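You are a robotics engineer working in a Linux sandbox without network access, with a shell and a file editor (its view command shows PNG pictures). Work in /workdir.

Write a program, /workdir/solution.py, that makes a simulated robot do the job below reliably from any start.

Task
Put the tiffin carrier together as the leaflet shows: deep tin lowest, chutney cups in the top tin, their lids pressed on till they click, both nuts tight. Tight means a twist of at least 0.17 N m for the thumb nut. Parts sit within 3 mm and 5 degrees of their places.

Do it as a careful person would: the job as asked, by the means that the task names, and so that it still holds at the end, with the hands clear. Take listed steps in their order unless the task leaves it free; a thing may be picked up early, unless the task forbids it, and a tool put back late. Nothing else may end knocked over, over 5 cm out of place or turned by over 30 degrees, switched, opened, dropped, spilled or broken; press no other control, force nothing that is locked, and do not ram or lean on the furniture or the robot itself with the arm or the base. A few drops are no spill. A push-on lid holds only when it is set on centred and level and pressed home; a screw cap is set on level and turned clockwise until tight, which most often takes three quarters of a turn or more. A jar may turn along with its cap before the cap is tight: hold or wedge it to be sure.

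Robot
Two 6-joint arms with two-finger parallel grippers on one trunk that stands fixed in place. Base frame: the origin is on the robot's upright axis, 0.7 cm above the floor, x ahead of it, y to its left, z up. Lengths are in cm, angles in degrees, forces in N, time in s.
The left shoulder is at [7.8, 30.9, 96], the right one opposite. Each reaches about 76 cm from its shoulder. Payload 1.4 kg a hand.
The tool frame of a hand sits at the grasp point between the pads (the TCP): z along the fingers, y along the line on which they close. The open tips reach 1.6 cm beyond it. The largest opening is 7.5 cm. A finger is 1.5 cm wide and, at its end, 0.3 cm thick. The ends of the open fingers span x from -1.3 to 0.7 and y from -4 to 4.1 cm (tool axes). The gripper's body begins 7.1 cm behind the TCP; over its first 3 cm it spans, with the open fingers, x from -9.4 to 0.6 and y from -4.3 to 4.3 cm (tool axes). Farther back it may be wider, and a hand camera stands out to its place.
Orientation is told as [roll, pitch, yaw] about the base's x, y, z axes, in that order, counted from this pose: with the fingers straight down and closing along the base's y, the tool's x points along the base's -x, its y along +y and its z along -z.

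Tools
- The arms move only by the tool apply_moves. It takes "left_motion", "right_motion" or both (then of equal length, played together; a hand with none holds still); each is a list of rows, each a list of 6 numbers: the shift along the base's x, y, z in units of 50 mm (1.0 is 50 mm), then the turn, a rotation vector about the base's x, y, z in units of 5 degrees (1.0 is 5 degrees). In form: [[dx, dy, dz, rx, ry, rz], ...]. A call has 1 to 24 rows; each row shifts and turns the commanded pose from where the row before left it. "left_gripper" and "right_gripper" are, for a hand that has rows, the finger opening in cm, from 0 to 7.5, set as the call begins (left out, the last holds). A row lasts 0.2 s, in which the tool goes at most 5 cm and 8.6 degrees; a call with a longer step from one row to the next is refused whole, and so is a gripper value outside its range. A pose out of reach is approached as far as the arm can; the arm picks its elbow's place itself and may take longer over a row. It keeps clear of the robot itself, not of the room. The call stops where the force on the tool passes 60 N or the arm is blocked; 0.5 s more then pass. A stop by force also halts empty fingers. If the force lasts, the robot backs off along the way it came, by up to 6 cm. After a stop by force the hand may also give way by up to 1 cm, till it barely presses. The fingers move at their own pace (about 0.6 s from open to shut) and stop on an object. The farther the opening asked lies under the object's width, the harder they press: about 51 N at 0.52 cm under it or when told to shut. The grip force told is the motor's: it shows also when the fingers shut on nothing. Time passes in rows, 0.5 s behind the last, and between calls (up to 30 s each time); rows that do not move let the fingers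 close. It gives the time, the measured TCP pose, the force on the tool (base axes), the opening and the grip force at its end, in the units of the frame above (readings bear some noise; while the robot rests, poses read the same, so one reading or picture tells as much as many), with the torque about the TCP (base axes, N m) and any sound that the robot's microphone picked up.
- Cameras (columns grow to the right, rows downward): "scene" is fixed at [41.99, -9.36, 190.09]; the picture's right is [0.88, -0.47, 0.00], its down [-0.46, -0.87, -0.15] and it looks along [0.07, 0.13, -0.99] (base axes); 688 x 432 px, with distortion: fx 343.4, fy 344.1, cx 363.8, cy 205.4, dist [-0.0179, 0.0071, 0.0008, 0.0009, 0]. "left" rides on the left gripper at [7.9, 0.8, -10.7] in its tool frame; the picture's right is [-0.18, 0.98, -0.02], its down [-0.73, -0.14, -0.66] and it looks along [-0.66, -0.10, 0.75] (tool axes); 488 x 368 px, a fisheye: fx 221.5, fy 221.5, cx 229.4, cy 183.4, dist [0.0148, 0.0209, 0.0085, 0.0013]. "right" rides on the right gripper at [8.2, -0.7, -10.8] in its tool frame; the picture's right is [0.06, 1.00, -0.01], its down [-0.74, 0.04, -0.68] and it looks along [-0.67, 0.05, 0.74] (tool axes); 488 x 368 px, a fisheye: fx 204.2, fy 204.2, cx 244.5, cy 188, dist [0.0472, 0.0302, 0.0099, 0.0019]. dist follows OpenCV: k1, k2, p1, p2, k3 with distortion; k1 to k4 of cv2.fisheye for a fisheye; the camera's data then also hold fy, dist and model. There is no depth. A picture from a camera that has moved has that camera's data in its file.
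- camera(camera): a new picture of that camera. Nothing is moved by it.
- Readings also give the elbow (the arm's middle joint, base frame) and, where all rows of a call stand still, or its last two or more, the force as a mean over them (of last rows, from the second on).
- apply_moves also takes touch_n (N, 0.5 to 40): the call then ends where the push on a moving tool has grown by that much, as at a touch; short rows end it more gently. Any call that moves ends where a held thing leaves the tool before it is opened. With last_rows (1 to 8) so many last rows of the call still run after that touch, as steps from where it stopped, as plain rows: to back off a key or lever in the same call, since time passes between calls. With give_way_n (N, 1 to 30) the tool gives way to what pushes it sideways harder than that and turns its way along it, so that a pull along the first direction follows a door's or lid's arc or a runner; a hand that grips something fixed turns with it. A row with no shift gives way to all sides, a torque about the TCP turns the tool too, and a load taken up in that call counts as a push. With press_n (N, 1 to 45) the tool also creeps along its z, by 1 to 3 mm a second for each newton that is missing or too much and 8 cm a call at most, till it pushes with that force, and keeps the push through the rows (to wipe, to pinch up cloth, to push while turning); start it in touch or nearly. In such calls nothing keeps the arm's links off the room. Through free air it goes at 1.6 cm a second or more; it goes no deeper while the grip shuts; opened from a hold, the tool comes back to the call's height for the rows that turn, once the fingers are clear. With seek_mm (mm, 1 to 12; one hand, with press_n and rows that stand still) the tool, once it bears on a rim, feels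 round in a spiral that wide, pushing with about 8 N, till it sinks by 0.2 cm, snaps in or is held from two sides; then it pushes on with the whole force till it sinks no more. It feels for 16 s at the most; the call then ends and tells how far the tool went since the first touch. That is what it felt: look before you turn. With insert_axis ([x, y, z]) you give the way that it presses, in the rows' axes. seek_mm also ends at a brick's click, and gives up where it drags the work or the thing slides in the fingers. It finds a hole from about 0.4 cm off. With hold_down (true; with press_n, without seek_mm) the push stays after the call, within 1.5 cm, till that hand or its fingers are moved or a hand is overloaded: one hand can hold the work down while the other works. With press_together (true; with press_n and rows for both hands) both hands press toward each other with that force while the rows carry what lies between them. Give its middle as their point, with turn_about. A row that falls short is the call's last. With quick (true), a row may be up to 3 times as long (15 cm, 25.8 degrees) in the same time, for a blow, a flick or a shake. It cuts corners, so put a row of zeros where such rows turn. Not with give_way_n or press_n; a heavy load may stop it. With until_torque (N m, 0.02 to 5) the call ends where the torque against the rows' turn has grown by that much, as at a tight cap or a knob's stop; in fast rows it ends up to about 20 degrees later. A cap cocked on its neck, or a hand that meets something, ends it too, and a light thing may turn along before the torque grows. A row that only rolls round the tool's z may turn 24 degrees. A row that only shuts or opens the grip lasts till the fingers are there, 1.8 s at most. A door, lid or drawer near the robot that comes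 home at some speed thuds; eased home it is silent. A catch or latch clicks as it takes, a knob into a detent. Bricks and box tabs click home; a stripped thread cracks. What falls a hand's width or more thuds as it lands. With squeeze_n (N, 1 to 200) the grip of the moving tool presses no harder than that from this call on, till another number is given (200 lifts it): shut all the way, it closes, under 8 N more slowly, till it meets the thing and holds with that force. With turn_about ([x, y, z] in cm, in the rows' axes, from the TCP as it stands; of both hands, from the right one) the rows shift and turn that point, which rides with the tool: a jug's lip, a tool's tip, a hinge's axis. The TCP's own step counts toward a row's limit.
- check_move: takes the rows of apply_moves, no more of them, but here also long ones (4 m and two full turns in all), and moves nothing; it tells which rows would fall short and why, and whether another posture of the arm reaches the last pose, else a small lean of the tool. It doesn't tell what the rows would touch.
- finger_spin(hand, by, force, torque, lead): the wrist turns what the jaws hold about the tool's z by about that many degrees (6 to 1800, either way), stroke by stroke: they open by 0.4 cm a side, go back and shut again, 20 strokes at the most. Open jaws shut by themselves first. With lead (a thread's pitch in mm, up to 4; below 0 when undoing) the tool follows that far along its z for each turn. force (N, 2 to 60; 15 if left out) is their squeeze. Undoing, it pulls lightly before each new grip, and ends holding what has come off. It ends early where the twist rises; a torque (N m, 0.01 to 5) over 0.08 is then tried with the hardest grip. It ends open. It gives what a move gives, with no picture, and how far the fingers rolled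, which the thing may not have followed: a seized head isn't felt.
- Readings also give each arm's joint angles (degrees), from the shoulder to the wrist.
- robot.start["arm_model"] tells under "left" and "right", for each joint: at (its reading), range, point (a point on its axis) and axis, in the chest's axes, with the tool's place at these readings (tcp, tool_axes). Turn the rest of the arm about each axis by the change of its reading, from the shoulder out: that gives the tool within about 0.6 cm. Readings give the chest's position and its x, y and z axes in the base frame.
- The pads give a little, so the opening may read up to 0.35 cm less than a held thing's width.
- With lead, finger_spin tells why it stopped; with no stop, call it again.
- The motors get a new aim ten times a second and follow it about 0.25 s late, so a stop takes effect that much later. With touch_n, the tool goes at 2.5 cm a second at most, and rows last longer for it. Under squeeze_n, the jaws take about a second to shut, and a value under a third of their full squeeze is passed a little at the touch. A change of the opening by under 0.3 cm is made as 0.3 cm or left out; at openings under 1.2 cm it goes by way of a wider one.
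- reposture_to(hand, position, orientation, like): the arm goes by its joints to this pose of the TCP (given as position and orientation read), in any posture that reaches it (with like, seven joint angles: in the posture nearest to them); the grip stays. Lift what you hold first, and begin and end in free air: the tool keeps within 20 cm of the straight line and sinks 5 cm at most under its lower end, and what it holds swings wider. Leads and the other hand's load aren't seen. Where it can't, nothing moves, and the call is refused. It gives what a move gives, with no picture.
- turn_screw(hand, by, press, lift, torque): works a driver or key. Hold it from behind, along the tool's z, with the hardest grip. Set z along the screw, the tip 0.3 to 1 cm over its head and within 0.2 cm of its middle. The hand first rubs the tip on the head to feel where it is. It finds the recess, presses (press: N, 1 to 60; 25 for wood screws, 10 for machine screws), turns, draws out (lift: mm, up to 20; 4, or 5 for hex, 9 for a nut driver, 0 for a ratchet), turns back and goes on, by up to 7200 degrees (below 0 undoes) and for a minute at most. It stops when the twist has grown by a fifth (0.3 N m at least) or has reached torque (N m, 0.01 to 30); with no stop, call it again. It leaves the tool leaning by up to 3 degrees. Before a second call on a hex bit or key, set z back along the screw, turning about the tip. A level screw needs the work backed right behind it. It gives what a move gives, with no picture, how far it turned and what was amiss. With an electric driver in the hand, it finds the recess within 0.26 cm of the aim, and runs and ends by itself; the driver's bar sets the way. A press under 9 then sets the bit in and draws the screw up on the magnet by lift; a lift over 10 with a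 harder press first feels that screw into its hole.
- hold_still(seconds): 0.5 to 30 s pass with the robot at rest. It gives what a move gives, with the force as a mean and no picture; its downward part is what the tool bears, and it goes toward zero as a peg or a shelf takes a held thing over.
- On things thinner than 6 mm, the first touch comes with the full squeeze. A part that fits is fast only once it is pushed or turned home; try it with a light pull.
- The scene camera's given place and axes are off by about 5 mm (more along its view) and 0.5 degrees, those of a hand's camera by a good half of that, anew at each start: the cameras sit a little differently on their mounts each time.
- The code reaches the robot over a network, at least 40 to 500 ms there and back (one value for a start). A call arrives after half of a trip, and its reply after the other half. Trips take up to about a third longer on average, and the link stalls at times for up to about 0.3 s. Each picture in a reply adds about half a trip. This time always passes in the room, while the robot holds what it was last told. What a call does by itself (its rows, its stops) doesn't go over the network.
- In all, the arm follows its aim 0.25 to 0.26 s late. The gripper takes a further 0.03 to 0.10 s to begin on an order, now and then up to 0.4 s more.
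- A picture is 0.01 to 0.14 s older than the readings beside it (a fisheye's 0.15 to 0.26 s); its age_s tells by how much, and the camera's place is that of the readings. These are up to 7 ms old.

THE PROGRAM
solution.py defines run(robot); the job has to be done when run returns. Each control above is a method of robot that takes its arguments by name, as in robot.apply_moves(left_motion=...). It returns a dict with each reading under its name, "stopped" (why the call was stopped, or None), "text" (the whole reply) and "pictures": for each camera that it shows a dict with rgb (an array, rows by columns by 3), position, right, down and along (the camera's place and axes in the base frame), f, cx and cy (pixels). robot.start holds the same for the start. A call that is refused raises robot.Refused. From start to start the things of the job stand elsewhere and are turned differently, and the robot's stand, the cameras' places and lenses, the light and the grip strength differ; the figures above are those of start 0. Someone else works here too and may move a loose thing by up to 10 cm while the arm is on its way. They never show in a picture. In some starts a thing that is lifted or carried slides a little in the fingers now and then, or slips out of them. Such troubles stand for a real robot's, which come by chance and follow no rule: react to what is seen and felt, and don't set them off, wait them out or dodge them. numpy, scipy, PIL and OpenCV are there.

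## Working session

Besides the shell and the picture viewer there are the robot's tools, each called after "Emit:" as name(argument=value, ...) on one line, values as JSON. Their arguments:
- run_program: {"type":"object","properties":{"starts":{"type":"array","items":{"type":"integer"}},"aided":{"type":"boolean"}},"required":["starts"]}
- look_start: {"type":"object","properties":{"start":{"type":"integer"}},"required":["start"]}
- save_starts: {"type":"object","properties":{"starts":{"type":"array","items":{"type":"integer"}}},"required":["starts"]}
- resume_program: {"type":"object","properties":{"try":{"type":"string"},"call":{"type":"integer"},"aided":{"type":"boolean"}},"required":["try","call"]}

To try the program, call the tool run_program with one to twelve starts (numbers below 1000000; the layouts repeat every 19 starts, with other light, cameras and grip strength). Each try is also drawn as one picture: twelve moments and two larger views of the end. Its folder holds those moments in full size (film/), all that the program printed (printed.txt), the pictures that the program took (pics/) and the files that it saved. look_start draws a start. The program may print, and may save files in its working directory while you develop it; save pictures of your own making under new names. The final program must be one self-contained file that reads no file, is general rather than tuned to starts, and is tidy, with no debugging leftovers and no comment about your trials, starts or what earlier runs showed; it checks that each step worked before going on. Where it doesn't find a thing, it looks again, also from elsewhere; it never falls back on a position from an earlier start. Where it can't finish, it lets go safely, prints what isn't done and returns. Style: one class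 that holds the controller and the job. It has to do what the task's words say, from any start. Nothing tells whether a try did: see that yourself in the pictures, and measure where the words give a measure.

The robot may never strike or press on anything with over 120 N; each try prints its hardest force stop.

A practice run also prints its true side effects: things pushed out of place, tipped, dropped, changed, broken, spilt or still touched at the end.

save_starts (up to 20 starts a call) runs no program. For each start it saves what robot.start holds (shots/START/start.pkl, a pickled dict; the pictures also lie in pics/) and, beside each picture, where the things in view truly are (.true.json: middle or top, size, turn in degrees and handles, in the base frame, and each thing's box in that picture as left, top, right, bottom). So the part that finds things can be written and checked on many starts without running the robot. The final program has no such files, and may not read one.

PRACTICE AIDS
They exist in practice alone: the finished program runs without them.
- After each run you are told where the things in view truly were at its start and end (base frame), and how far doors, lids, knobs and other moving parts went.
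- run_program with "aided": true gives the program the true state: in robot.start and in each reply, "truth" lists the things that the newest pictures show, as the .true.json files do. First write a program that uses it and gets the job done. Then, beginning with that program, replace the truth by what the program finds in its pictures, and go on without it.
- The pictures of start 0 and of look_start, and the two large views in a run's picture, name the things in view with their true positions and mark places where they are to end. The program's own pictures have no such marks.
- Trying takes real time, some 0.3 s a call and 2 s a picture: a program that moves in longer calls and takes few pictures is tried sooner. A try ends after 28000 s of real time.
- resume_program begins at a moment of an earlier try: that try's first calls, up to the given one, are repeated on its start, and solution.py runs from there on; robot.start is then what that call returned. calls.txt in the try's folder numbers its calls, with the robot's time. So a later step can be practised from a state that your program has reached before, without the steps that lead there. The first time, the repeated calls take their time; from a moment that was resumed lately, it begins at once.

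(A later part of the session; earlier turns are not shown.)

```bash
cd /workdir; cat src/g_survey.py src/h_handle.py
```

```text
    # ------------------------------------------------------------ finding the parts

    def mask_parts(self, view):
        """Marks where a picture shows neither the robot nor a part that is known."""
        to_camera, covered = inverse(self.locate_camera(view)[0]), np.zeros(view.lit.shape, np.uint8)
        for part in self.parts:
            frame = to_camera @ self.where(part)
            for piece in SKINS[part.kind]:
                cover(view, covered, carry(frame, self.scale * piece))
        view.bare = view.lit & np.isinf(view.depth) & (cv2.dilate(covered, np.ones((5, 5))) == 0)

    def lay_flat(self, view, z):
        """A picture laid onto a level plane, and for each cell how sharply and surely it shows there."""
        camera, slope = self.locate_camera(view)
        points = carry(inverse(camera), GRID + z * UP).astype(np.float32)
        pixels = project(view, points)
        sure = view.arm is None
        if view.arm and self.parts:
            frame, frame_slope = self.locate(self.parts[0])
            slope = adjoint(inverse(frame))[:2] @ (slope - frame_slope)
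            sure = 1 / (1 + np.trace(slope @ self.covariance @ slope.T) / 0.6 ** 2) ** 2
        seen = lookup(view.bare, pixels) & (points[..., 2] > 0)
        return sample(view.smooth, pixels), sure * seen * (view.focal[0] / norm(points)) ** 2

    def map_ground(self, views):
        """Tells the boards from the bare table by their redder colour, and finds the table's front edge."""
        offsets = (GRID - self.where(self.frame)[:3, 3]) * [1, 1, 0]
        middle, sums = norm((offsets - [4, 0, 0]) * [2, 1, 0]) < 38, 0
        for view in views:
            self.mask_parts(view)
            flat, weight = self.lay_flat(view, self.table + BOARD / 2)
            red = (flat[..., 0] - flat[..., 1]) / (flat[..., 0] + flat[..., 1] + 20)
            if np.count_nonzero(weight[middle]) > 0.3 * middle.sum():
                low, high = np.percentile(red[middle & (weight > 0)], [20, 93])
                sums = sums + np.dstack([weight * np.clip(4 * (red - low) / (high - low + 0.01) - 2, -1, 1), weight])
        sums = sums + 0.02 * cv2.GaussianBlur(sums, (0, 0), 10)
        self.wood = sums[..., 0] / (sums[..., 1] + 1e-4)
        bare = (cv2.dilate(self.wood, np.ones((3, 3))) < -0.5) & (norm(offsets) < 45)
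        patches = cv2.connectedComponents(bare.astype(np.uint8))[1]
        ways = heading(np.arange(-30, 30, 0.5))
        edges = np.percentile(offsets[patches == np.bincount(patches[bare]).argmax()][::5] @ ways.T, 0.3, axis=0)
        self.inland = offsets @ ways[edges.argmax()] - edges.max()

    def hints(self, part, views, count=8):
        """Places where the pictures hint at a part, the likeliest first."""
        shown = max((each for each in self.family(part) if each is part or each.kind in TINS + ('tiffin lid',)),
                    key=lambda each: self.where(each)[2, 3])
        edges, votes, weights, places = bundle(hallmark(shown.kind)), 0, 5, []
        edges.points *= self.scale
        height = edges.points[0, 2] + (shown is not part) * shown.local[2, 3]
        for view in views:
            self.mask_parts(view)
            flat, weight = self.lay_flat(view, self.table + BOARD / 2 + height)
            score = likeness(flat, edges, range(0, 180, 12) if part.kind == 'handle' else [0])
            if part.kind == 'handle':  # its bar is dark
                light = flat.sum(-1) + 1
                score = score * (1.1 - cv2.GaussianBlur(light, (0, 0), 1.5) / cv2.blur(light, (25, 25)))
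            votes, weights = votes + weight * cv2.dilate(score, np.ones((3, 3))), weights + weight
        score = cv2.GaussianBlur(votes / weights, (0, 0), 1) * (self.inland > -1)
        score *= np.min([norm((GRID - arm.foot)[..., :2]) for arm in self.arms], 0) < REACH
        for _ in range(count):
            place = GRID[np.unravel_index(score.argmax(), score.shape)]
            places.append(place + (self.table + BOARD / 2) * UP)
            score[norm(GRID - place) < 2 + RADIUS[part.kind] / 2] = 0
        return places

    def by_sharpness(self, views, place):
        """The pictures that show a place most sharply, and the other ones."""
        def sharpness(view):
            points = carry(inverse(self.locate_camera(view)[0]), place + 3 * heading(np.arange(0, 360, 45)))
            return np.mean(lookup(view.bare, project(view, points)) * view.focal[0] / norm(points))

        views = sorted(views, key=sharpness, reverse=True)
        count = 2 + sum(sharpness(view) > 0.6 * sharpness(views[0]) for view in views[2:4])
        return views[:count], views[count:]

    def colour(self, part, points, views):
        """The shares of red, green and blue at these points of a part."""
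        colours = [np.ones(3)]
        for view in views:
            frame = inverse(self.locate_camera(view)[0]) @ self.where(part)
            pixels = project(view, carry(frame, self.scale * points))
            seen = lookup(view.bare, pixels) & ~hidden(points, inverse(frame)[:3, 3] / self.scale, SOLIDS[part.kind])
            colours += list(lookup(view.smooth, pixels[seen]) + 8)
        return np.mean(colours / np.sum(colours, 1)[:, None], 0)

    def seats_greenness(self, tin, views):
        """How much greener a tin is where the rings for the cups should be than right across from there."""
        rings = np.vstack([arc(seat + SEAT.top * UP, (SEAT.inner + SEAT.outer) / 2, 0.3)[0] for seat in seat_places()])
        return (self.colour(tin, rings, views) - self.colour(tin, rings * [-1, -1, 1], views))[1]

    def oddness(self, part, views):
        """How much a part's height and colour speak against it: lids are orange, cups steel and nuts brass."""
        lowest = carry(self.where(part), self.scale * np.vstack(SKINS[part.kind]))[:, 2].min()
        leeway = 0.7 if self.frame in self.parts and part is not self.frame else 2.5
        red, green, blue = self.colour(part, arc(HEIGHT[part.kind] * UP, 0.6 * RADIUS[part.kind], 0.3)[0], views)
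        tint = {'cup lid': red - green - 0.07, 'cup': green - red + 0.07, 'nut': 2 * green - blue - red - 0.05}.get(part.kind, 0)
        if part.kind == 'top tin':
            tint = 12 * (self.seats_greenness(part, views) - 0.008)
        return 2 * max(0, -tint) + 0.4 * max(0, abs(lowest - self.table - BOARD / 2) - leeway)

    def try_at(self, part, place, views):
        """Fits a part at a place, however it is turned or leans there, and rates the fit."""
        family, (sharp, blurred) = self.family(part), self.by_sharpness(views, place)
        if RADIUS[part.kind] > 5:
            guesses = [(level(place, yaw), spreads(1.0, 0.8, 0.15 if part is self.frame else 2, 9), 1)
                       for yaw in range(0, 360 if len(family) > 3 else 180, 20)]
        else:
            guesses = [(level(place), spreads(0.5, 0.5, lean, 0), 1 - lean / 250) for lean in (2, 12)]
            if part.kind == 'nut':
                guesses += [(pose(place + UP, turn(40 * DEG * heading(side))) @ pose(-UP), spreads(0.5, 0.5, 12, 0), 0.9)
                            for side in range(0, 360, 45)]
        before, fits = self.snapshot(), []
        for frame, deviations, favour in guesses:
            self.put(part, None, frame, deviations)
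            fits.append((favour * self.study(sharp, family, ROUGH)[0], part.local, deviations))
            self.restore(before)
        self.put(part, None, *max(fits, key=lambda each: each[0])[1:])
        if part.kind == 'top tin' and self.seats_greenness(part, sharp) < 0:
            part.local = part.local @ level([0, 0, 0], 180)
        share = self.study(sharp, family, ROUGH)[0]
        self.study(blurred, family, ROUGH)
        return share - self.oddness(part, sharp)

    def discover(self, part, views):
        """Looks in the pictures for a part whose place is not known."""
        places = self.hints(part, views)
        self.parts += self.family(part)
        before, best, best_rating = self.snapshot(), None, 0.4
        for place in places:
            self.restore(before)
            rating = self.try_at(part, place, views)
            if rating > best_rating:
                best, best_rating = self.snapshot(), rating
            if rating > 0.62:
                break
        self.restore(best or before)
        if best is None:
            self.forget(part)
        else:
            self.table = self.where(self.frame)[2, 3] if self.frame in self.parts else self.where(part)[2, 3] - BOARD

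    def discover_all(self, views):
        """Finds the frame, with the help of other large parts if need be, and then the rest."""
        for part in 2 * self.kit[:3]:
            if self.frame not in self.parts and part not in self.parts and part.parent is None:
                self.discover(part, views)
        if self.frame in self.parts:
            if not self.wood.any():
                self.map_ground(views)
            for part in self.kit:
                if part not in self.parts:
                    self.discover(part, views)
            self.study(views, self.parts)

    def overlook(self, arm, x, y, azimuth, tilt, height=24):
        tools = [self.within_reach(arm, hand_pose([x, y, self.table + height + rise], azimuth, tilt)) for rise in (0, 2, 4, 6)]
        obstacles = self.obstacles()
        self.travel(arm, max(tools, key=lambda tool: -1 if tool is None else self.clearance(carry(tool, self.body(arm)), obstacles)))
        return self.take_picture(arm)

    def survey(self):
        """Looks over the whole table, from above and from several places of each hand, until every part is found."""
        before, known = self.snapshot(), self.parts
        for aside, height in ((0, 24), (5, 22), (-5, 22)):
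            self.clear_hands()
            views = [self.take_picture()]
            for arm in self.arms:
                side = -arm.mirror
                views += [self.overlook(arm, x + aside, side * (y + aside), side * azimuth, tilt, height)
                          for x, y, azimuth, tilt in OUTLOOKS]
                self.park(arm)
            self.restore(before)
            self.parts = list(known)
            for view in views[1:]:
                self.fit_fingers(view)
            for part in known:
                if part.parent is None and not self.follow(part, views, SLID if part is self.frame else STIRRED[:2]):
                    self.forget(part)
            self.discover_all(views)
            for part in self.kit:
                if part not in self.parts and part.seat is not None and self.frame in self.parts:
                    self.put(part, self.frame, part.seat, STIRRED[1])  # it is not on the table, so look on the carrier
                    self.parts.append(part)
            if len(self.parts) == len(self.kit):
                self.map_ground(views)
                return
        raise Trouble('not found: ' + ', '.join(part.kind for part in self.kit if part not in self.parts))

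    def find_again(self, part, arm):
        """Looks for a part around the place where it was, and then everywhere."""
        place = self.where(part)[:3, 3]
        radial = bearing(place - arm.foot)
        self.set_fingers(arm, 7.5)
        views = [self.overlook(arm, *(place - 7 * heading(radial + 3 * aside))[:2], radial + aside, 20) for aside in (-20, 20)]
        self.park(arm)
        views.append(self.take_picture())
        self.forget(part)
        self.study(views, self.parts)
        self.discover_all(views)
        if part not in self.parts:
            self.survey()
    # ------------------------------------------------------------ picking up and putting down

    def rest_level(self, part):
        """Takes a part on even ground to be level if it seems nearly so; one at a board's edge may lean."""
        place = self.where(part)
        even = np.ptp(self.ground(arc(place[:3, 3], RADIUS[part.kind] + 0.4, 0.5)[0])) == 0
        if slant(place) < (2.5 if RADIUS[part.kind] > 5 else 16 * even):
            self.loosen(part, spreads(0, 0, slant(place), 0))
            self.assume(part, None, level(place[:3, 3], bearing(place[:3, 0])), spreads(9, 9, 0.3, 90))

    def sight(self, part, arm):
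        """Tells whether a part is under the hand, and finds its pose there."""
        return self.follow(part, self.look([arm], but=part), STIRRED if RADIUS[part.kind] > 5 else TUMBLED)

    def approach(self, part, plan):
        """Brings a hand over a part. Tells whether the plan still holds for what it sees there."""
        place = self.where(part)
        self.park(self.other(plan.arm))
        self.set_fingers(plan.arm, plan.grasp.opening)
        self.travel(plan.arm, shifted(place @ plan.grasp.tool, 6 * way_out(place @ plan.grasp.tool)))
        if not self.sight(part, plan.arm):
            self.find_again(part, plan.arm)
            return False
        return norm(gap(place, self.where(part)) * [1, 1, 1, 8, 8, 8]) < 1.2

    def pick(self, part, plan):
        """Takes up the part under the hand, and finds how it sits in the fingers. Tells whether it was still there."""
        arm = plan.arm

        def sink(height, within):
            tool = self.where(part) @ plan.grasp.tool
            arm.way_back = 4 * way_out(tool)
            return self.lower(arm, shifted(tool, height * way_out(tool)), 0, [FINGERTIP], within, way=way_out(tool))

        sink(3, 0.5)
        if self.sight(part, arm) is False:
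            self.draw_back(arm)
            self.find_again(part, arm)
            return False
        self.rest_level(part)
        if sink(1.2, 0.25) < -0.45 or sink(0, 0.15) < -0.45:
            raise Trouble(f'the fingers do not get down around the {part.kind}')
        self.set_fingers(arm, 0, squeeze_n=GRIPS[part.kind][1])
        if not self.grips(arm, part):
            raise Trouble(f'the fingers missed the {part.kind}')
        self.attach(part, arm)
        arm.load, arm.way_back, part.seat, part.askew = part, 4 * UP, None, False
        self.draw_back(arm)
        self.loosen(part, spreads(0.15, 0.1, 1.5, 2))
        self.follow(part, self.look([arm]), TUMBLED)
        return True

    def grips(self, arm, part):
        width = GRIPS[part.kind][0]
        return abs(arm.width - width * self.scale) < min(0.75 * width, 0.25 + 0.1 * width)

    def check_load(self, arm, views):
        if not self.grips(arm, arm.load) or self.follow(arm.load, views, TUMBLED) is False:
            raise Trouble(f'the {arm.load.kind} has slipped in the {arm.name} hand')

    def holding_pose(self, arm, place, above=0.0):
        """The tool's pose that puts the load at or above a place."""
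        return shifted(place @ inverse(arm.load.local), above * UP)

    def choose_goal(self, arm, goals, rise, caution=0.1):
        """The goal that suits the load best as it now sits in the fingers."""
        obstacles = self.obstacles([arm.load])
        costs = [self.ease(arm, self.holding_pose(arm, goal), arm.width + RELEASE, obstacles, rise, caution) for goal in goals]
        return goals[np.argmin(costs)] if min(costs) < math.inf else None

    def release(self, arm, parent):
        """Lets go of the load where it rests, and draws the fingers up from it."""
        part = arm.load
        self.relax(arm)
        self.attach(part, parent)
        arm.load, arm.way_back = None, 3.5 * way_out(self.where(arm))
        self.loosen(part, spreads(0.12, 0.25, 1.5, 1))
        self.set_fingers(arm, max(1.3, arm.width + RELEASE))
        self.draw_back(arm)

    def evenness(self):
        """How far each cell is from a board's edge."""
        flat = (np.abs(self.wood) > 0.4) & (cv2.morphologyEx(np.sign(self.wood), cv2.MORPH_GRADIENT, np.ones((3, 3))) == 0)
        return CELL * cv2.distanceTransform(flat.astype(np.uint8), cv2.DIST_L2, 5)

    def free_places(self, part, wanted, shun=()):
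        """Even spots with room for a part, those closest to all the wanted points first."""
        radius, carrier = RADIUS[part.kind], self.where(self.frame)[:3, 3]
        free = (self.evenness() > min(5.0, radius + 0.7)) & (self.inland > radius + 2) & (self.inland < 38 - radius)
        free &= norm((GRID - carrier)[..., :2]) < 48
        for other in self.parts:
            if other.parent is None and other is not part:
                free &= norm((GRID - self.where(other)[:3, 3])[..., :2]) > min(6.5, radius) + RADIUS[other.kind] + 1.5
        for centre in shun:
            free &= norm((GRID - centre)[..., :2]) > radius + 13
        cost, places = np.max([norm((GRID - point)[..., :2]) for point in wanted], 0), []
        while free.any() and len(places) < 40:
            spot = GRID[free][cost[free].argmin()]
            places.append(spot + self.ground(spot) * UP)
            free &= norm(GRID - spot) > 3
        return places

    def put_aside(self, arm, wanted, shun=()):
        """Puts the load down on a free spot."""
        for place in self.free_places(arm.load, wanted, shun):
            goal = self.choose_goal(arm, all_round(place), 4, 1.0)
            if goal is not None:
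                return self.set_down(arm, goal)
        raise Trouble(f'there is no room to put the {arm.load.kind} down')

    def set_down(self, arm, place):
        """Puts the load on the table or on a board."""
        part = arm.load
        self.travel(arm, self.holding_pose(arm, place, 4))
        self.check_load(arm, self.look([arm]))
        self.lower(arm, self.holding_pose(arm, place), 1.5, [part.local[:3, 3]], 0.3)
        self.release(arm, None)
        self.sight(part, arm)

    def plan_stopover(self, part, goals, rise):
        """A plan that takes a part to a spot from which some hand can take it to one of the goals."""
        plans = []
        for place in self.free_places(part, [arm.foot for arm in self.arms]):
            onward = RADIUS[part.kind] > 5 or self.choose_grasp(part, level(place), goals, rise)
            plan = onward and self.choose_grasp(part, self.where(part), all_round(place), 4)
            onward = plan and self.choose_grasp(part, plan.goal, goals, rise)
            if onward:
                plan.cost += onward.cost
                plans.append(plan)
            if len(plans) == 3:
                break
        return min(plans, key=lambda plan: plan.cost, default=None)

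    def fetch(self, parts, seats, rise):
        """Gets one of the parts into a hand that can take it to one of the seats, by way of the table
        if no single grasp will do. Returns that arm and that seat."""
        for _ in range(8):
            goals = [self.where(self.frame) @ seat for seat in seats]
            for part in parts:
                self.rest_level(part)
            plans = [self.choose_grasp(part, self.where(part), goals, rise) for part in parts]
            direct = any(plans)
            if not direct:
                plans = [self.plan_stopover(part, goals, rise) for part in parts]
            if not any(plans):
                raise Trouble(f'no hand can take the {parts[0].kind} to its place')
            plan = min(filter(None, plans), key=lambda plan: plan.cost)
            if self.approach(plan.part, plan) and self.pick(plan.part, plan):
                goal = self.choose_goal(plan.arm, goals if direct else all_round(plan.goal[:3, 3]), rise if direct else 4)
                if goal is None:
                    self.put_aside(plan.arm, [self.where(plan.part)[:3, 3]])
                elif direct:
                    return plan.arm, seats[[each is goal for each in goals].index(True)]
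                else:
                    self.set_down(plan.arm, plan.goal if RADIUS[plan.part.kind] > 5 else goal)
        raise Trouble(f'the {parts[0].kind} cannot be got hold of')

    def relocate(self, part, choices):
        """Moves a part to the first of the choices that a hand can take it to. Each is a list of poses."""
        for _ in range(4):
            self.rest_level(part)
            plan = next(filter(None, (self.choose_grasp(part, self.where(part), goals, 4) for goals in choices)), None)
            if plan and self.approach(part, plan) and self.pick(part, plan):
                return self.set_down(plan.arm, plan.goal)
        raise Trouble(f'the {part.kind} cannot be moved')

    # ------------------------------------------------------------ fitting parts on

    def check_carrier(self, views):
        if not self.follow(self.frame, views, SLID):
            raise Trouble('the carrier is not where it was')

    def check_both(self, arm):
        """Looks at the load and at the carrier with both hands' cameras."""
        views = self.look([arm, self.other(arm)])
        self.check_load(arm, views)
        self.check_carrier(views)

    def seat_error(self, part, seat):
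        """How far the part's worst point is from its seat on the carrier: sideways and upward."""
        marks = self.scale * MARKS[part.kind]
        errors = carry(inverse(self.where(self.frame)) @ self.where(part), marks) - carry(seat, marks)
        return norm(errors[:, :2]).max(), errors[:, 2].max()

    def insert(self, arm, seat, entry, hover, within):
        """Lowers the load to its seat on the carrier, through the opening that it meets `entry` above the seat.
        Wherever it catches on the way it is lifted, looked at again and tried anew."""
        part, clicks = arm.load, self.clicks
        part.seat = seat

        def above(height):
            return self.holding_pose(arm, self.where(self.frame) @ seat, height)

        def spots():
            return carry(part.local, self.scale * MARKS[part.kind])

        self.travel(arm, above(hover))
        tops = carry(above(entry), spots()) + (RADIUS[part.kind] < 5) * (HEIGHT[part.kind] + 0.7) * UP
        self.watch(self.other(arm), tops, [above(hover), above(entry), above(0)])
        self.check_both(arm)
        catch = entry
        for attempt in range(14):
            if catch == entry:
                self.lower(arm, above(entry + 1.1), 0, spots(), 0.2)
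                self.check_both(arm)
            aside = 0.04 * math.sqrt(max(0, attempt - 1)) * heading(137.5 * attempt)
            if self.lower(arm, shifted(above(catch), aside), min(2.4, catch + 0.15), spots(), within) > 2.3:
                self.lower(arm, above(0), 0.15, spots(), 0.3, guided=entry)
            views = self.look(self.arms)
            self.check_carrier(views)
            self.follow(part, views, STIRRED if RADIUS[part.kind] > 5 else STIRRED[:2])
            across, up = self.seat_error(part, seat)
            if self.clicks > clicks or across < 0.3 and up < min(0.35, 0.6 * entry):
                return
            catch = up if across < 0.3 and up < entry - 0.9 else entry
            self.glide(arm, shifted(self.where(arm), (catch + (2.4 if catch == entry else 1.7) - up) * UP), 0.5)
        raise Trouble(f'the {part.kind} does not go into its place')

    def seated(self, part, views):
        """Tells whether the pictures show a part in its seat on the carrier. A cup's lid may yet lean on the cup."""
        if self.follow(part, views, TUMBLED) is False or self.seat_error(part, part.seat)[1] < -0.8:
            self.forget(part)
            raise Trouble(f'the {part.kind} is not to be seen on the carrier')
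        across, up = self.seat_error(part, part.seat)
        leeway = 1.6 if part.kind == 'cup lid' else 1.0
        return across < 0.4 and up < 0.35 * leeway and slant(part.local) < 8 * leeway

    def mount(self, kind, seats, entry, hover):
        """Sets a part of this kind into one of the seats, which differ only in their yaw. Returns that part."""
        parts = [part for part in self.kit if part.kind == kind]
        there = [part for part in parts if part.parent is self.frame and norm(part.seat[:3, 3] - seats[0][:3, 3]) < 1.5]
        if there and (there[0].fast or self.seated(there[0], self.look_at(there[0])) and not there[0].askew):
            return there[0]
        arm, seat = self.fetch(there or [part for part in parts if part.parent is None], seats, max(3, hover - 0.7))
        part, clicks = arm.load, self.clicks
        self.insert(arm, seat, entry, hover, 0.07)
        self.release(arm, self.frame)
        part.fast = kind == 'cup lid' and self.clicks > clicks
        self.glide(arm, self.within_reach(arm, shifted(self.where(arm), 3 * UP), 0.5), 1.5)
        views = self.look(self.arms)
        self.check_carrier(views)
        if not self.seated(part, views):
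            raise Trouble(f'the {kind} does not sit right')
        return part

    def look_at(self, part):
        """A close picture of a part on the carrier."""
        top = carry(self.where(part), [HEIGHT[part.kind] * UP])
        arm = min(self.arms, key=lambda arm: norm(top[0] - arm.foot))
        self.clear_hands()
        self.watch(arm, top)
        views = self.look([arm])
        self.check_carrier(views)
        return views
```

```bash
cd /workdir; cat src/i_press.py src/j_screw.py src/k_job.py src/z_run.py; cat dev/all32.sh; cat dev/lg.sh; (cd dev; nohup bash all32.sh > /tmp/all32.out 2>&1 &)
```

```text
    # ------------------------------------------------------------ pressing the cups' lids on

    def plan_press(self, lid):
        """The arm, and its tool's pose on the lid, that press hardest for a given lead of the command."""
        top, obstacles = carry(self.where(lid), self.scale * HEIGHT[lid.kind] * UP), self.obstacles([lid])
        best = Record(cost=math.inf)
        for arm, aside, tilt in itertools.product(self.arms, range(-45, 46, 15), range(0, 55, 3)):
            tool = hand_pose(top, bearing(top - arm.foot) + aside, tilt)
            tool = tool @ pose([-min(FINGER_BACK, 0.1 + tilt / 15), 0, -FINGERTIP[2]])
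            cost = 0.3 * self.ease(arm, tool, 0, obstacles, 3)
            if cost < best.cost:
                cost += strain(lead(arm, joint_angles(arm, tool)[0], -30 * UP, top)) * 8
                if cost < best.cost:
                    best = Record(cost=cost, arm=arm, tool=shifted(tool, -self.where(lid)[:3, 3]))
        if best.cost == math.inf:
            raise Trouble('no hand reaches a cup lid to press it')
        return best.arm, best.tool

    def press(self, lid):
        """Presses a lid with shut fingertips, ever harder, until it clicks or the arm can do no more."""
        arm, offset = self.plan_press(lid)

        def above(height):
            return shifted(offset, self.where(lid)[:3, 3] + height * UP)

        self.park(self.other(arm))
        self.set_fingers(arm, 0, squeeze_n=200)
        self.travel(arm, above(3))
        self.check_carrier(self.look([arm]))
        clicks, arm.way_back = self.clicks, 4 * UP
        self.lower(arm, above(0.2), 0.25, [FINGERTIP], 0.15)
        base, angles, aims = arm.reading, arm.angles, []
        try:
            for force in np.arange(2.5, 48, 2.5):
                step = lead(arm, angles, -force * UP, carry(base, FINGERTIP))
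                slid = norm((carry(arm.reading, FINGERTIP) - carry(base, FINGERTIP))[:2])
                if self.clicks > clicks or strain(step) > 1 or slid > 1.5:
                    break
                aims.append(advanced(base, step))
                self.send(arm, aims[-1:], 1.0)
            self.send(arm, aims[::-1] + [base], 2.5)
        except Trouble:  # the jolt of a stiff lid going home stops the arm
            self.relax(arm)
        lid.fast = self.clicks > clicks
        self.draw_back(arm)
        self.loosen(lid, spreads(0.05, 0.15, 1, 0))

    # ------------------------------------------------------------ turning the nuts

    def plan_stroke(self, arm, nut, screens):
        """The tool's poses, counted from the nut's place, along the widest clockwise stroke."""
        centre, obstacles = self.where(nut)[:3, 3], self.obstacles([nut])
        tip = centre + (self.scale * HEIGHT['nut'] - 0.85) * UP
        points, best, best_worth = self.surface(arm, NUT_OPENING, 1.2), [], -math.inf
        for tilt in TILTS:
            stroke = []
            for azimuth in bearing(centre - arm.foot) + np.arange(90, -91, -STROKE_STEP):
                tool = tip_pose(tip, azimuth, tilt)
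                free = (self.ease(arm, tool, NUT_OPENING, obstacles, 0) < 4 and self.spare(arm, tool) > 5
                        and self.clearance(carry(tool, points), screens, HAND_GAP) >= HAND_GAP)
                stroke = stroke + [shifted(tool, -centre)] if free else []
                worth = min(len(stroke), 47) - tilt / 4
                if len(stroke) > 12 and worth > best_worth:
                    best, best_worth = stroke[-47:], worth
        if not best:
            raise Trouble('there is no room to turn a nut')
        return best[1 - len(best) % 2:]

    def rod(self, arm, z):
        """A point of the rod on an arm's side, in the frame's axes."""
        return self.scale * np.array([math.copysign(SPAN, -arm.mirror * self.where(self.frame)[1, 0]), 0, z])

    def hold_carrier(self, arm, screens):
        """Takes the carrier by the rod on an arm's side, as far as can be from the screens."""
        frame, obstacles, best = self.where(self.frame), self.surroundings(arm)[:-2], None
        for z, aside, tilt in itertools.product((3.0, 7.4, 11.5), range(-80, 81, 10), (45, 55, 65, 75, 85)):
            rod = carry(frame, self.rod(arm, z))
            tool = hand_pose(rod, bearing(rod - arm.foot) + aside, tilt) @ pose([0, 0, -0.8])
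            if min(self.spare(arm, tool), self.spare(arm, tool @ pose(-4 * UP))) > 5:
                points = carry(tool, self.surface(arm, 1.5))
                room = self.clearance(points, obstacles, 1)
                cost = 1 / (room + 0.01) + np.mean([20 / (self.clearance(points, [each], 10) + 0.1) for each in screens])
                if room > 0.2 and (best is None or cost < best[0]):
                    best = cost, inverse(frame) @ tool
        if best is None:
            raise Trouble('no hand can hold the carrier')
        self.set_fingers(arm, 1.5)
        self.travel(arm, frame @ best[1] @ pose(-4 * UP))
        arm.way_back = -4.5 * self.where(arm)[:3, 2]
        for back in (2.0, 1.0, 0.0):
            if back:
                self.check_carrier(self.look([arm]))
            self.home_in(arm, self.where(self.frame) @ best[1] @ pose(-back * UP))
        self.set_fingers(arm, 0, squeeze_n=25)
        if arm.width < 0.25:
            raise Trouble('the fingers missed the rod')

    def let_go(self, arm):
        """Frees a hand that holds on to something fixed."""
        self.relax(arm)
        self.set_fingers(arm, min(7.5, arm.width + 1.0))
        self.draw_back(arm)

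    def twist(self, arm, centre):
        """The torque that a nut at this place puts up against being screwed down."""
        return (arm.moment + np.cross(self.where(arm)[:3, 3] - centre, arm.force) / 100)[2]

    def feel_stroke(self, arm, nut, aims, centre):
        """Turns a nut step by step until it is tight. Returns how many of the aims that took."""
        twists, done = [0.0] * 5, 0
        while not nut.fast and done < len(aims) - (1 if twists[-1] > SNUG else 7):
            steps = 1 if twists[-1] > SNUG else 3
            self.send(arm, aims[done + 1:done + steps + 1])
            done += steps
            twists.append(self.twist(arm, centre))
            nut.fast = min(twists[-2:]) > TIGHT or min(twists[-5:]) > 0.75 * TIGHT
        return done

    def screw(self, arm, nut, turns):
        """Screws down a nut until it has made so many turns or is tight, while the other hand holds the carrier."""
        holder = self.other(arm)
        if nut.fast or nut.turned >= turns:
            return
        self.clear_hands()
        self.hold_carrier(holder, [obstacle(shifted(tool, self.where(nut)[:3, 3]), hand_tubes(NUT_OPENING, arm.mount))
                                   for tool in self.plan_stroke(arm, nut, [])[::6]])
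        stroke = self.plan_stroke(arm, nut, self.surroundings(arm)[-2:])
        done = len(stroke) // 2
        self.set_fingers(arm, NUT_OPENING)
        self.travel(arm, self.within_reach(arm, shifted(stroke[done], self.where(nut)[:3, 3] + 3 * UP)))
        arm.way_back = 3 * UP
        views = self.look(self.arms)
        self.check_carrier(views)
        if not self.seated(nut, views):
            raise Trouble('a nut is off its rod')
        centre = home = self.where(nut)[:3, 3]
        for height in (1.2, 0):
            self.home_in(arm, shifted(stroke[done], centre + height * UP), 0.2)
        for _ in range(50):
            self.send(arm, [self.reading_for(arm, shifted(tool, centre + 0.15 * UP)) for tool in stroke[:done + 1:2][::-1]])
            self.check_carrier(self.look([arm]))
            centre = self.where(nut)[:3, 3]
            self.home_in(arm, shifted(stroke[0], centre), 0.2)
            # Each stroke drags the carrier a little, so it also leads it back.
            homeward = np.linspace(0, 0.6, len(stroke))[:, None] * (home - centre) * [1, 1, 0]
            aims = [self.reading_for(arm, shifted(tool, centre + back - 0.1 * UP)) for tool, back in zip(stroke, homeward)]
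            if nut.turned < FREE_TURNS:
                self.set_fingers(arm, 0, squeeze_n=20)
                self.send(arm, aims[2::2])
                done = len(aims) - 1
            else:
                self.set_fingers(arm, 0, squeeze_n=200)
                done = self.feel_stroke(arm, nut, aims, centre)
            if not self.grips(arm, nut):
                nut.fast = False
                raise Trouble('the fingers slipped off a nut')
            nut.turned += done * STROKE_STEP / 360
            sunk = np.clip(PITCH * done * STROKE_STEP / 360, 0, max(0.0, nut.local[2, 3] - self.scale * STACK['nut']))
            nut.local = shifted(nut.local, -sunk * UP)
            if nut.fast or nut.turned >= turns:
                break
            self.relax(arm)
            self.set_fingers(arm, NUT_OPENING)
        else:
            raise Trouble('a nut does not get tight')
        self.loosen(nut, spreads(0, 0.15, 0, 0))
        self.relax(holder)
        self.let_go(arm)
        self.let_go(holder)
        self.check_carrier(self.look(self.arms))

    # ------------------------------------------------------------ the job

    def place_frame(self):
        """Stands the frame near the robot and square to it, where the arms press hardest and have most room to turn."""
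        even = self.evenness() * (self.wood < 0)
        free = (even > 6.8) & (self.inland > 9.5) & (self.inland < 30)
        for side in (SPAN, -SPAN):
            free &= on_grid(even, GRID + [0, side, 0]) > 2.2
        for part in self.kit[1:]:
            if RADIUS[part.kind] > 5:
                free &= norm((GRID - self.where(part)[:3, 3])[..., :2]) > 17
        here = self.where(self.frame)[:3, 3] * [1, 1, 0]
        spot = min([here, *GRID[free]], key=lambda spot: norm((spot - HANDY) * [1, 0.4, 0]))
        if norm(spot - here) < 3:
            return
        for part in self.kit[1:]:
            if RADIUS[part.kind] < 5 and norm((self.where(part)[:3, 3] - spot)[:2]) < 13.5:
                places = self.free_places(part, [spot + [4, -14, 0]], [spot, here])
                self.relocate(part, [all_round(place) for place in places])
        self.relocate(self.frame, [[level(spot + self.table * UP, bearing(spot) + side) for side in (90, -90)]])
        place = self.where(self.frame)
        self.assume(self.frame, None, level([*place[:2, 3], self.table], bearing(place[:3, 0])), spreads(9, 0.15, 0.15, 90))

    def thread(self, kind):
        """Lowers a tin, the tiffin's lid or the handle over the rods."""
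        seats = all_round(self.scale * STACK[kind] * UP, 180)
        if kind == 'top tin':  # one ring for a cup goes toward the robot
            seats = [min(seats, key=lambda seat: carry(self.where(self.frame) @ seat, seat_places()[2])[0])]
        free = HEIGHT['frame'] - STACK[kind]
        self.mount(kind, seats, self.scale * (free - MARKS[kind][0, 2] + 0.2), self.scale * free + 2.2)

    def cup_place(self, index):
        tin = self.kit[KIT.index('top tin')]
        return carry(tin.local, self.scale * (seat_places()[index] + TIN.floor * UP))

    def nearest(self, kind, place):
        """The part of this kind on the carrier that is closest to a place in the frame's axes."""
        return min((part for part in self.family(self.frame) if part.kind == kind),
                   key=lambda part: norm(part.local[:3, 3] - place))

    def put_cup(self, index):
        self.mount('cup', all_round(self.cup_place(index)), 0.55, 6.3)

    def close_cup(self, index):
        place = self.nearest('cup', self.cup_place(index)).local[:3, 3] + self.scale * CAP.rest * UP
        lid = self.mount('cup lid', all_round(place, 7.5), 0.62, 3.9)
        if not lid.fast:
            self.press(lid)
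        if not lid.fast:
            lid.askew = True
            raise Trouble('a cup lid does not click')

    def start_nut(self, arm, turns):
        self.screw(arm, self.mount('nut', all_round(self.rod(arm, NUT.rest)), 0.6, 2.5), turns)

    def tighten_nut(self, arm):
        nut = self.nearest('nut', self.rod(arm, 0))
        nut.fast = False
        self.screw(arm, nut, math.inf)

    def empty_hands(self):
        """Gets both hands free, and puts down what they hold."""
        for arm in self.arms:
            if arm.load and not self.grips(arm, arm.load):
                self.forget(arm.load)
                arm.load = None
            if arm.way_back is not None and not arm.load:
                self.let_go(arm)
        for arm in self.arms:
            if arm.load:
                self.draw_back(arm)
                self.park(self.other(arm))
                self.put_aside(arm, [self.where(arm.load)[:3, 3], arm.foot + [30, 0, 0]])
        self.clear_hands()

    def attempt(self, step):
        """Does a step, and after a mishap sorts things out and tries again. Tells whether it got done."""
        for count in range(6):
            try:
                if count:
                    self.empty_hands()
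                    self.survey()
                step()
                return True
            except (Trouble, self.robot.Refused) as trouble:
                print(f'Setback: {trouble}')
        return False

    def assemble(self):
        steps = [('finding the parts', self.survey), ('placing the frame', self.place_frame)]
        steps += [(kind, partial(self.thread, kind)) for kind in TINS]
        steps += [(f'cup {3 - index}', partial(self.put_cup, index)) for index in (2, 1, 0)]
        steps += [(f'lid of cup {3 - index}', partial(self.close_cup, index)) for index in (2, 1, 0)]
        steps += [(kind, partial(self.thread, kind)) for kind in ('tiffin lid', 'handle')]
        # A nut that is driven home alone levers the handle up, so the first one is only run down.
        steps += [('left nut', partial(self.start_nut, self.left, FREE_TURNS)),
                  ('right nut', partial(self.start_nut, self.right, math.inf))]
        steps += [(f'tightening the {arm.name} nut', partial(self.tighten_nut, arm)) for arm in self.arms]
        while steps and self.attempt(steps[0][1]):
            steps.pop(0)
        self.attempt(self.empty_hands)
        print('Not done: ' + ', '.join(name for name, _ in steps) if steps else 'The tiffin carrier is put together.')


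def run(robot):
    TiffinAssembler(robot).assemble()
export OMP_NUM_THREADS=1; K=$(ls ../surveys | sed 's/.pkl//' | sort -n); python t32.py $(echo "$K" | awk 'NR%2') > /tmp/a.txt & python t32.py $(echo "$K" | awk 'NR%2==0') > /tmp/b.txt; wait; cat /tmp/a.txt /tmp/b.txt | tr '\n' ';'; echo; python t33.py
#!/bin/bash
# lg.sh run_start from to [grep -v pattern]
awk -v a=$2 -v b=$3 '{ if (match($0,/^\[[0-9]+\]/)) n=substr($0,2,RLENGTH-2)+0; if (n>=a && n<=b) print }' /workdir/runs/$1/out.txt | grep -vE "${4:-zzzz}" | sed -E 's/ +/ /g; s/\[ /[/g; s/ \]/]/g' | cut -c1-170
```

```bash
sleep 420; cat /tmp/all32.out; ps aux | grep t32 | head
```

```text
[0]   discover frame [ 58.41 -10.3   73.71];[0]   discover top tin [68.66  6.23 74.28];[0]   discover tiffin lid [73.89 24.43 74.2 ];[0]   discover deep tin [52.48  6.42 74.31];[0]   discover shallow tin [54.78 23.52 74.23];[0]   discover handle [ 45.37 -35.32  74.46];[0]   discover cup lid [ 43.21 -10.34  73.62];[0]   discover cup lid [ 36.2  -39.95  73.66];[0]   discover cup lid [ 53.24 -30.03  74.18];[0]   discover cup [ 68.16 -47.23  73.43];[0]   discover cup [ 43.4  -17.67  73.73];[0]   discover cup [ 40.56 -29.23  74.19];[0]   discover nut [ 56.86 -27.59  74.4 ];[0]   discover nut [ 52.19 -39.2   74.4 ];1 28s 18 0.70/11196;[0]   discover frame [52.27  3.54 73.4 ];[0]   discover top tin [56.99 26.32 74.21];[0]   discover tiffin lid [35.99 39.53 74.41];[0]   discover deep tin [42.25 24.72 74.14];[0]   discover shallow tin [58.26 45.02 74.19];[0]   discover handle [ 66.76 -15.65  73.98];[0]   discover cup lid [40.46 -8.59 73.39];[0]   discover cup lid [ 49.88 -12.19  74.11];[0]   discover cup lid [ 55.79 -19.17  74.03];[0]   discover cup [60.45 -8.25 73.91];[0]   discover cup [ 57.15 -33.06  73.04];[0]   discover cup [ 70.62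 -28.97  73.04];[0]   discover nut [42.92 -1.86 73.41];[0]   discover nut [ 51.14 -30.6   73.45];3 30s 18 0.71/10033;[0]   discover frame [57.06  7.19 73.26];[0]   discover top tin [61.91 28.2  73.73];[0]   discover tiffin lid [66.57 50.83 73.67];[0]   discover deep tin [45.49 31.35 73.82];[0]   discover shallow tin [40.94 52.14 73.71];[0]   discover handle [ 63.5  -16.17  73.64];[0]   discover cup lid [42.28 -9.19 73.8 ];[0]   discover cup lid [50.05 -7.15 73.64];[0]   discover cup lid [ 49.44 -15.07  73.59];[0]   discover cup [ 45.46 -32.95  73.05];[0]   discover cup [46.36  8.65 73.06];[0]   discover cup [40.1  11.09 73.12];[0]   discover nut [59.44 -6.24 73.73];[0]   discover nut [ 55.57 -31.67  73.1 ];6 40s 30 0.63/10494;[0]   discover frame [55.85 -2.45 73.39];[0]   discover top tin [69.3  14.34 73.98];[0]   discover tiffin lid [52.92 18.45 74.14];[0]   discover deep tin [54.84 32.16 74.03];[0]   discover shallow tin [70.7  30.53 74.  ];[0]   discover handle [ 63.4  -21.67  74.08];[0]   discover cup lid [ 44.29 -40.31  73.49];[0]   discover cup lid [ 51.57 -15.05  74.12];[0]   discover cup lid [ 50.08 -23.9   74.13];[0]   discover cup [ 38.97 -27.38  73.85];[0]   discover cup [43.85  2.59 73.35];[0]   discover cup [45.69 -4.79 73.37];[0]   discover nut [ 54.52 -40.57  73.46];[0]   discover nut [ 44.6  -22.84  74.05];11 38s 50 0.65/11087;[0]   discover frame [60.05 -2.66 73.23];[0]   discover top tin [69.87 14.79 73.92];[0]   discover tiffin lid [71.81 32.77 73.89];[0]   discover deep tin [52.44 33.35 74.1 ];[0]   discover shallow tin [54.   18.54 73.89];[0]   discover handle [ 66.58 -28.76  73.67];[0]   discover cup lid [ 51.37 -18.36  73.82];[0]   discover cup lid [ 56.   -27.25  73.73];[0]   discover cup lid [ 50.9  -34.66  73.75];[0]   discover cup [48.84 -2.45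 73.15];[0]   discover cup [ 41.56 -32.45  73.04];[0]   discover cup [ 49.51 -28.86  73.86];[0]   discover nut [ 42.78 -10.18  73.09];[0]   discover nut [ 54.65 -43.27  73.06];19 23s 17 0.70/10947;[0]   discover frame [49.58 -4.08 73.88];[0]   discover top tin [62.42 11.82 74.38];[0]   discover tiffin lid [62.03 27.87 74.43];[0]   discover deep tin [46.33 33.89 74.55];[0]   discover shallow tin [44.78 12.72 74.44];[0]   discover handle [ 58.25 -28.52  74.78];[0]   discover cup lid [ 51.23 -21.76  74.36];[0]   discover cup lid [ 48.54 -27.65  74.37];[0]   discover cup lid [ 43.96 -39.54  74.11];[0]   discover cup [37.03 -4.17 73.75];[0]   discover cup [ 35.47 -33.26  74.22];[0]   discover cup [ 39.12 -17.73  74.5 ];[0]   discover nut [ 33.03 -43.8   74.01];[0]   discover nut [ 34.46 -25.11  73.8 ];21 41s 29 0.62/10275 nut is nut yaw -0 tilt 2/9;[0]   discover frame [48.46 -5.47 74.04];[0]   discover top tin [41.69 18.98 74.82];[0]   discover tiffin lid [67.43 40.33 73.96];[0]   discover deep tin [41.87 38.64 75.24];[0]   discover shallow tin [54.47 21.33 74.84];[0]   discover handle [ 59.58 -35.21  74.71];[0]   discover cup lid [ 34.51 -16.08  74.16];[0]   discover cup lid [ 44.24 -37.48  74.74];[0]   discover cup lid [ 48.97 -26.95  74.68];[0]   discover cup [34.49 -5.69 74.19];[0]   discover cup [38.9   3.62 74.15];[0]   discover cup [ 43.07 -22.13  74.86];[0]   discover nut [ 60.46 -18.81  74.68];[0]   discover nut [ 36.74 -38.21  74.72];23 50s 44 0.66/10286;[0]   discover frame [56.8   7.91 73.34];[0]   discover top tin [61.63 28.98 73.83];[0]   discover tiffin lid [66.12 51.58 73.94];[0]   discover deep tin [45.19 32.09 73.97];[0]   discover shallow tin [40.71 52.91 73.91];[0]   discover handle [ 63.41 -15.56  73.73];[0]   discover cup lid [42.06 -8.65 73.79];[0]   discover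 cup lid [49.89 -6.57 73.65];[0]   discover cup lid [ 49.28 -14.5   73.6 ];[0]   discover cup [39.84 11.72 73.18];[0]   discover cup [ 45.3  -32.43  73.08];[0]   discover cup [46.14  9.33 73.16];[0]   discover nut [59.27 -5.59 73.81];[0]   discover nut [ 55.51 -31.16  73.04];25 30s 24 0.69/9074;[0]   discover frame [55.42 -2.06 72.92];[0]   discover top tin [65.13 16.48 73.59];[0]   discover tiffin lid [68.49 32.69 73.61];[0]   discover deep tin [49.83 18.07 73.64];[0]   discover shallow tin [48.61 35.01 73.9 ];[0]   discover handle [ 57.85 -27.13  73.51];[0]   discover cup lid [44.46  3.32 72.95];[0]   discover cup lid [ 53.06 -14.51  73.53];[0]   discover cup lid [ 47.77 -24.5   73.56];[0]   discover cup [ 42.16 -30.65  73.49];[0]   discover cup [ 42.89 -10.83  73.71];[0]   discover cup [43.01 -5.26 72.93];[0]   discover nut [ 34.25 -16.42  72.88];[0]   discover nut [ 36.64 -35.66  72.87];27 28s 25 0.68/11111 nut is nut yaw 0 tilt 8/0;[0]   discover frame [49.1  -4.   73.63];[0]   discover top tin [61.66 11.9  74.08];[0]   discover tiffin lid [61.21 27.89 74.18];[0]   discover deep tin [45.64 33.83 74.34];[0]   discover shallow tin [44.24 12.67 74.24];[0]   discover handle [ 57.91 -28.31  74.59];[0]   discover cup lid [ 43.6  -39.47  74.1 ];[0]   discover cup lid [ 50.87 -21.74  74.18];[0]   discover cup lid [ 48.27 -27.56  74.17];[0]   discover cup [36.57 -4.14 73.62];[0]   discover cup [ 35.17 -33.32  74.23];[0]   discover cup [ 38.71 -17.76  74.41];[0]   discover nut [ 32.87 -43.85  73.79];[0]   discover nut [ 34.36 -25.23  73.9 ];2 28s 18 0.63/10374 nut is nut yaw -0 tilt 15/9;[0]   discover frame [50.81 -5.62 73.11];[0]   discover top tin [60.32 13.56 73.54];[0]   discover tiffin lid [62.71 28.84 73.52];[0]   discover deep tin [45.65 28.89 73.53];[0]   discover shallow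 tin [42.71 15.49 73.6 ];[0]   discover handle [ 57.84 -27.21  73.59];[0]   discover cup lid [38.7  -3.24 73.04];[0]   discover cup lid [ 45.98 -19.65  73.75];[0]   discover cup lid [ 44.49 -26.58  73.78];[0]   discover cup [ 57.46 -38.67  73.53];[0]   discover cup [ 32.15 -33.02  73.21];[0]   discover cup [ 52.3  -32.37  73.62];[0]   discover nut [ 38.27 -44.45  73.11];[0]   discover nut [ 37.12 -27.2   73.76];5 36s 26 0.67/10379;[0]   discover frame [62.26 -1.45 73.47];[0]   discover top tin [69.71 15.48 74.02];[0]   discover tiffin lid [73.44 34.65 74.05];[0]   discover deep tin [52.49 18.68 74.17];[0]   discover shallow tin [52.62 38.66 74.2 ];[0]   discover handle [ 64.38 -24.72  73.95];[0]   discover cup lid [ 39.89 -21.41  73.65];[0]   discover cup lid [ 59.38 -42.05  73.36];[0]   discover cup lid [ 53.06 -25.48  74.03];[0]   discover cup [ 48.36 -41.7   73.46];[0]   discover cup [ 52.28 -16.68  74.21];[0]   discover cup [48.11 -7.14 73.48];[0]   discover nut [45.78  4.75 73.57];[0]   discover nut [ 44.5  -27.81  74.37];9 33s 29 0.69/11465;[0]   discover frame [59.99  4.32 73.6 ];[0]   discover top tin [68.73 20.22 74.36];[0]   discover tiffin lid [70.39 34.82 74.29];[0]   discover deep tin [54.93 21.03 74.21];[0]   discover shallow tin [53.71 34.99 74.21];[0]   discover handle [ 66.6  -22.91  74.22];[0]   discover cup lid [48.85  4.32 73.45];[0]   discover cup lid [ 40.37 -28.73  74.06];[0]   discover cup lid [ 53.08 -18.33  74.23];[0]   discover cup [ 38.57 -19.97  73.63];[0]   discover cup [41.6 -9.5 73.6];[0]   discover cup [ 50.45 -29.98  74.2 ];[0]   discover nut [ 61.92 -17.    74.29];[0]   discover nut [ 61.86 -16.98  74.35];12 29s 25 0.70/10331 cup lid is cup lid yaw 0 tilt 5/14 nut is nut yaw 0 tilt 5/0;[0]   discover frame [ 58.66 -10.42  73.54];[0]   discover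 top tin [69.01  6.29 74.08];[0]   discover tiffin lid [74.19 24.74 74.09];[0]   discover deep tin [52.71  6.54 74.22];[0]   discover shallow tin [54.94 23.7  74.11];[0]   discover handle [ 45.61 -35.46  74.4 ];[0]   discover cup lid [ 43.36 -10.36  73.48];[0]   discover cup lid [ 36.44 -40.13  73.66];[0]   discover cup lid [ 53.5  -30.12  74.16];[0]   discover cup [ 68.7  -47.43  73.32];[0]   discover cup [ 43.48 -17.73  73.65];[0]   discover cup [ 40.63 -29.25  74.19];[0]   discover nut [ 57.34 -27.73  74.26];[0]   discover nut [ 52.48 -39.35  74.42];20 26s 18 0.70/11637 nut is nut yaw 0 tilt 7/0;[0]   discover frame [52.15  3.53 73.23];[0]   discover top tin [56.87 26.24 74.03];[0]   discover tiffin lid [35.96 39.46 74.33];[0]   discover deep tin [42.13 24.77 73.93];[0]   discover shallow tin [58.21 45.01 73.89];[0]   discover handle [ 66.48 -15.76  73.92];[0]   discover cup lid [40.21 -8.57 73.38];[0]   discover cup lid [ 49.64 -12.24  74.11];[0]   discover cup lid [ 55.48 -19.23  74.04];[0]   discover cup [ 56.71 -33.09  73.1 ];[0]   discover cup [60.19 -8.37 73.89];[0]   discover cup [ 70.19 -29.11  73.01];[0]   discover nut [42.66 -1.94 73.44];[0]   discover nut [ 50.58 -30.25  73.59];22 39s 32 0.64/11217;[0]   discover frame [50.62 -5.65 73.14];[0]   discover top tin [60.11 13.48 73.6 ];[0]   discover tiffin lid [62.34 28.65 73.64];[0]   discover deep tin [45.4  28.55 73.79];[0]   discover shallow tin [42.47 15.19 73.78];[0]   discover handle [ 57.75 -27.16  73.63];[0]   discover cup lid [38.61 -3.26 73.08];[0]   discover cup lid [ 45.91 -19.64  73.78];[0]   discover cup lid [ 44.44 -26.52  73.79];[0]   discover cup [ 57.39 -38.6   73.53];[0]   discover cup [ 52.22 -32.33  73.61];[0]   discover cup [ 32.26 -32.87  73.35];[0]   discover nut [ 38.47 -44.47  73.11];[0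]   discover nut [ 37.02 -27.17  73.92];24 28s 17 0.71/10047 nut is nut yaw -0 tilt 12/0;[0]   discover frame [ 54.76 -11.84  73.86];[0]   discover top tin [66.26  3.54 74.6 ];[0]   discover tiffin lid [53.98 26.51 74.81];[0]   discover deep tin [50.04  8.61 74.76];[0]   discover shallow tin [70.9  21.71 74.45];[0]   discover handle [ 57.07 -39.43  74.54];[0]   discover cup lid [44.08 -9.07 73.99];[0]   discover cup lid [ 54.21 -29.52  74.48];[0]   discover cup lid [ 46.84 -33.2   74.56];[0]   discover cup [ 40.8  -16.02  74.  ];[0]   discover cup [ 32.77 -40.18  74.53];[0]   discover cup [ 32.14 -23.03  73.88];[0]   discover nut [ 41.5  -54.99  73.77];[0]   discover nut [ 44.44 -44.73  74.43];26 38s 35 0.65/11378;
frame true ['21:0.61', '26:0.61', '11:0.63'] med 0.68 false 58 ['1:0.38 -', '9:0.36 -', '1:0.35 -']
top tin true ['23:0.64', '5:0.65', '25:0.65'] med 0.69 false 4 ['21:0.44 shallow tin', '2:0.40 shallow tin', '19:0.40 shallow tin']
tiffin lid true ['25:0.50', '23:0.56', '6:0.59'] med 0.73 false 28 ['9:0.32 handle', '6:0.29 shallow tin', '25:0.21 deep tin']
deep tin true ['22:0.60', '23:0.61', '12:0.65'] med 0.68 false 14 ['23:0.42 shallow tin', '22:0.40 shallow tin', '22:0.26 -']
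shallow tin true ['6:0.55', '11:0.61', '22:0.63'] med 0.70 false 13 ['6:0.21 -', '11:0.19 -', '6:0.18 -']
handle true ['23:0.67', '20:0.69', '1:0.70'] med 0.78 false 0 []
cup lid true ['25:0.65', '25:0.69', '12:0.71'] med 0.81 false 0 []
cup true ['27:0.55', '11:0.60', '11:0.60'] med 0.73 false 38 ['27:0.40 handle', '26:0.32 -', '26:0.28 -']
nut true ['23:0.48', '23:0.49', '5:0.52'] med 0.66 false 54 ['11:0.52 -', '12:0.50 -', '21:0.49 -']
agent     4147  0.0  0.0   4320  2680 ?        S    10:23   0:00 grep t32
```

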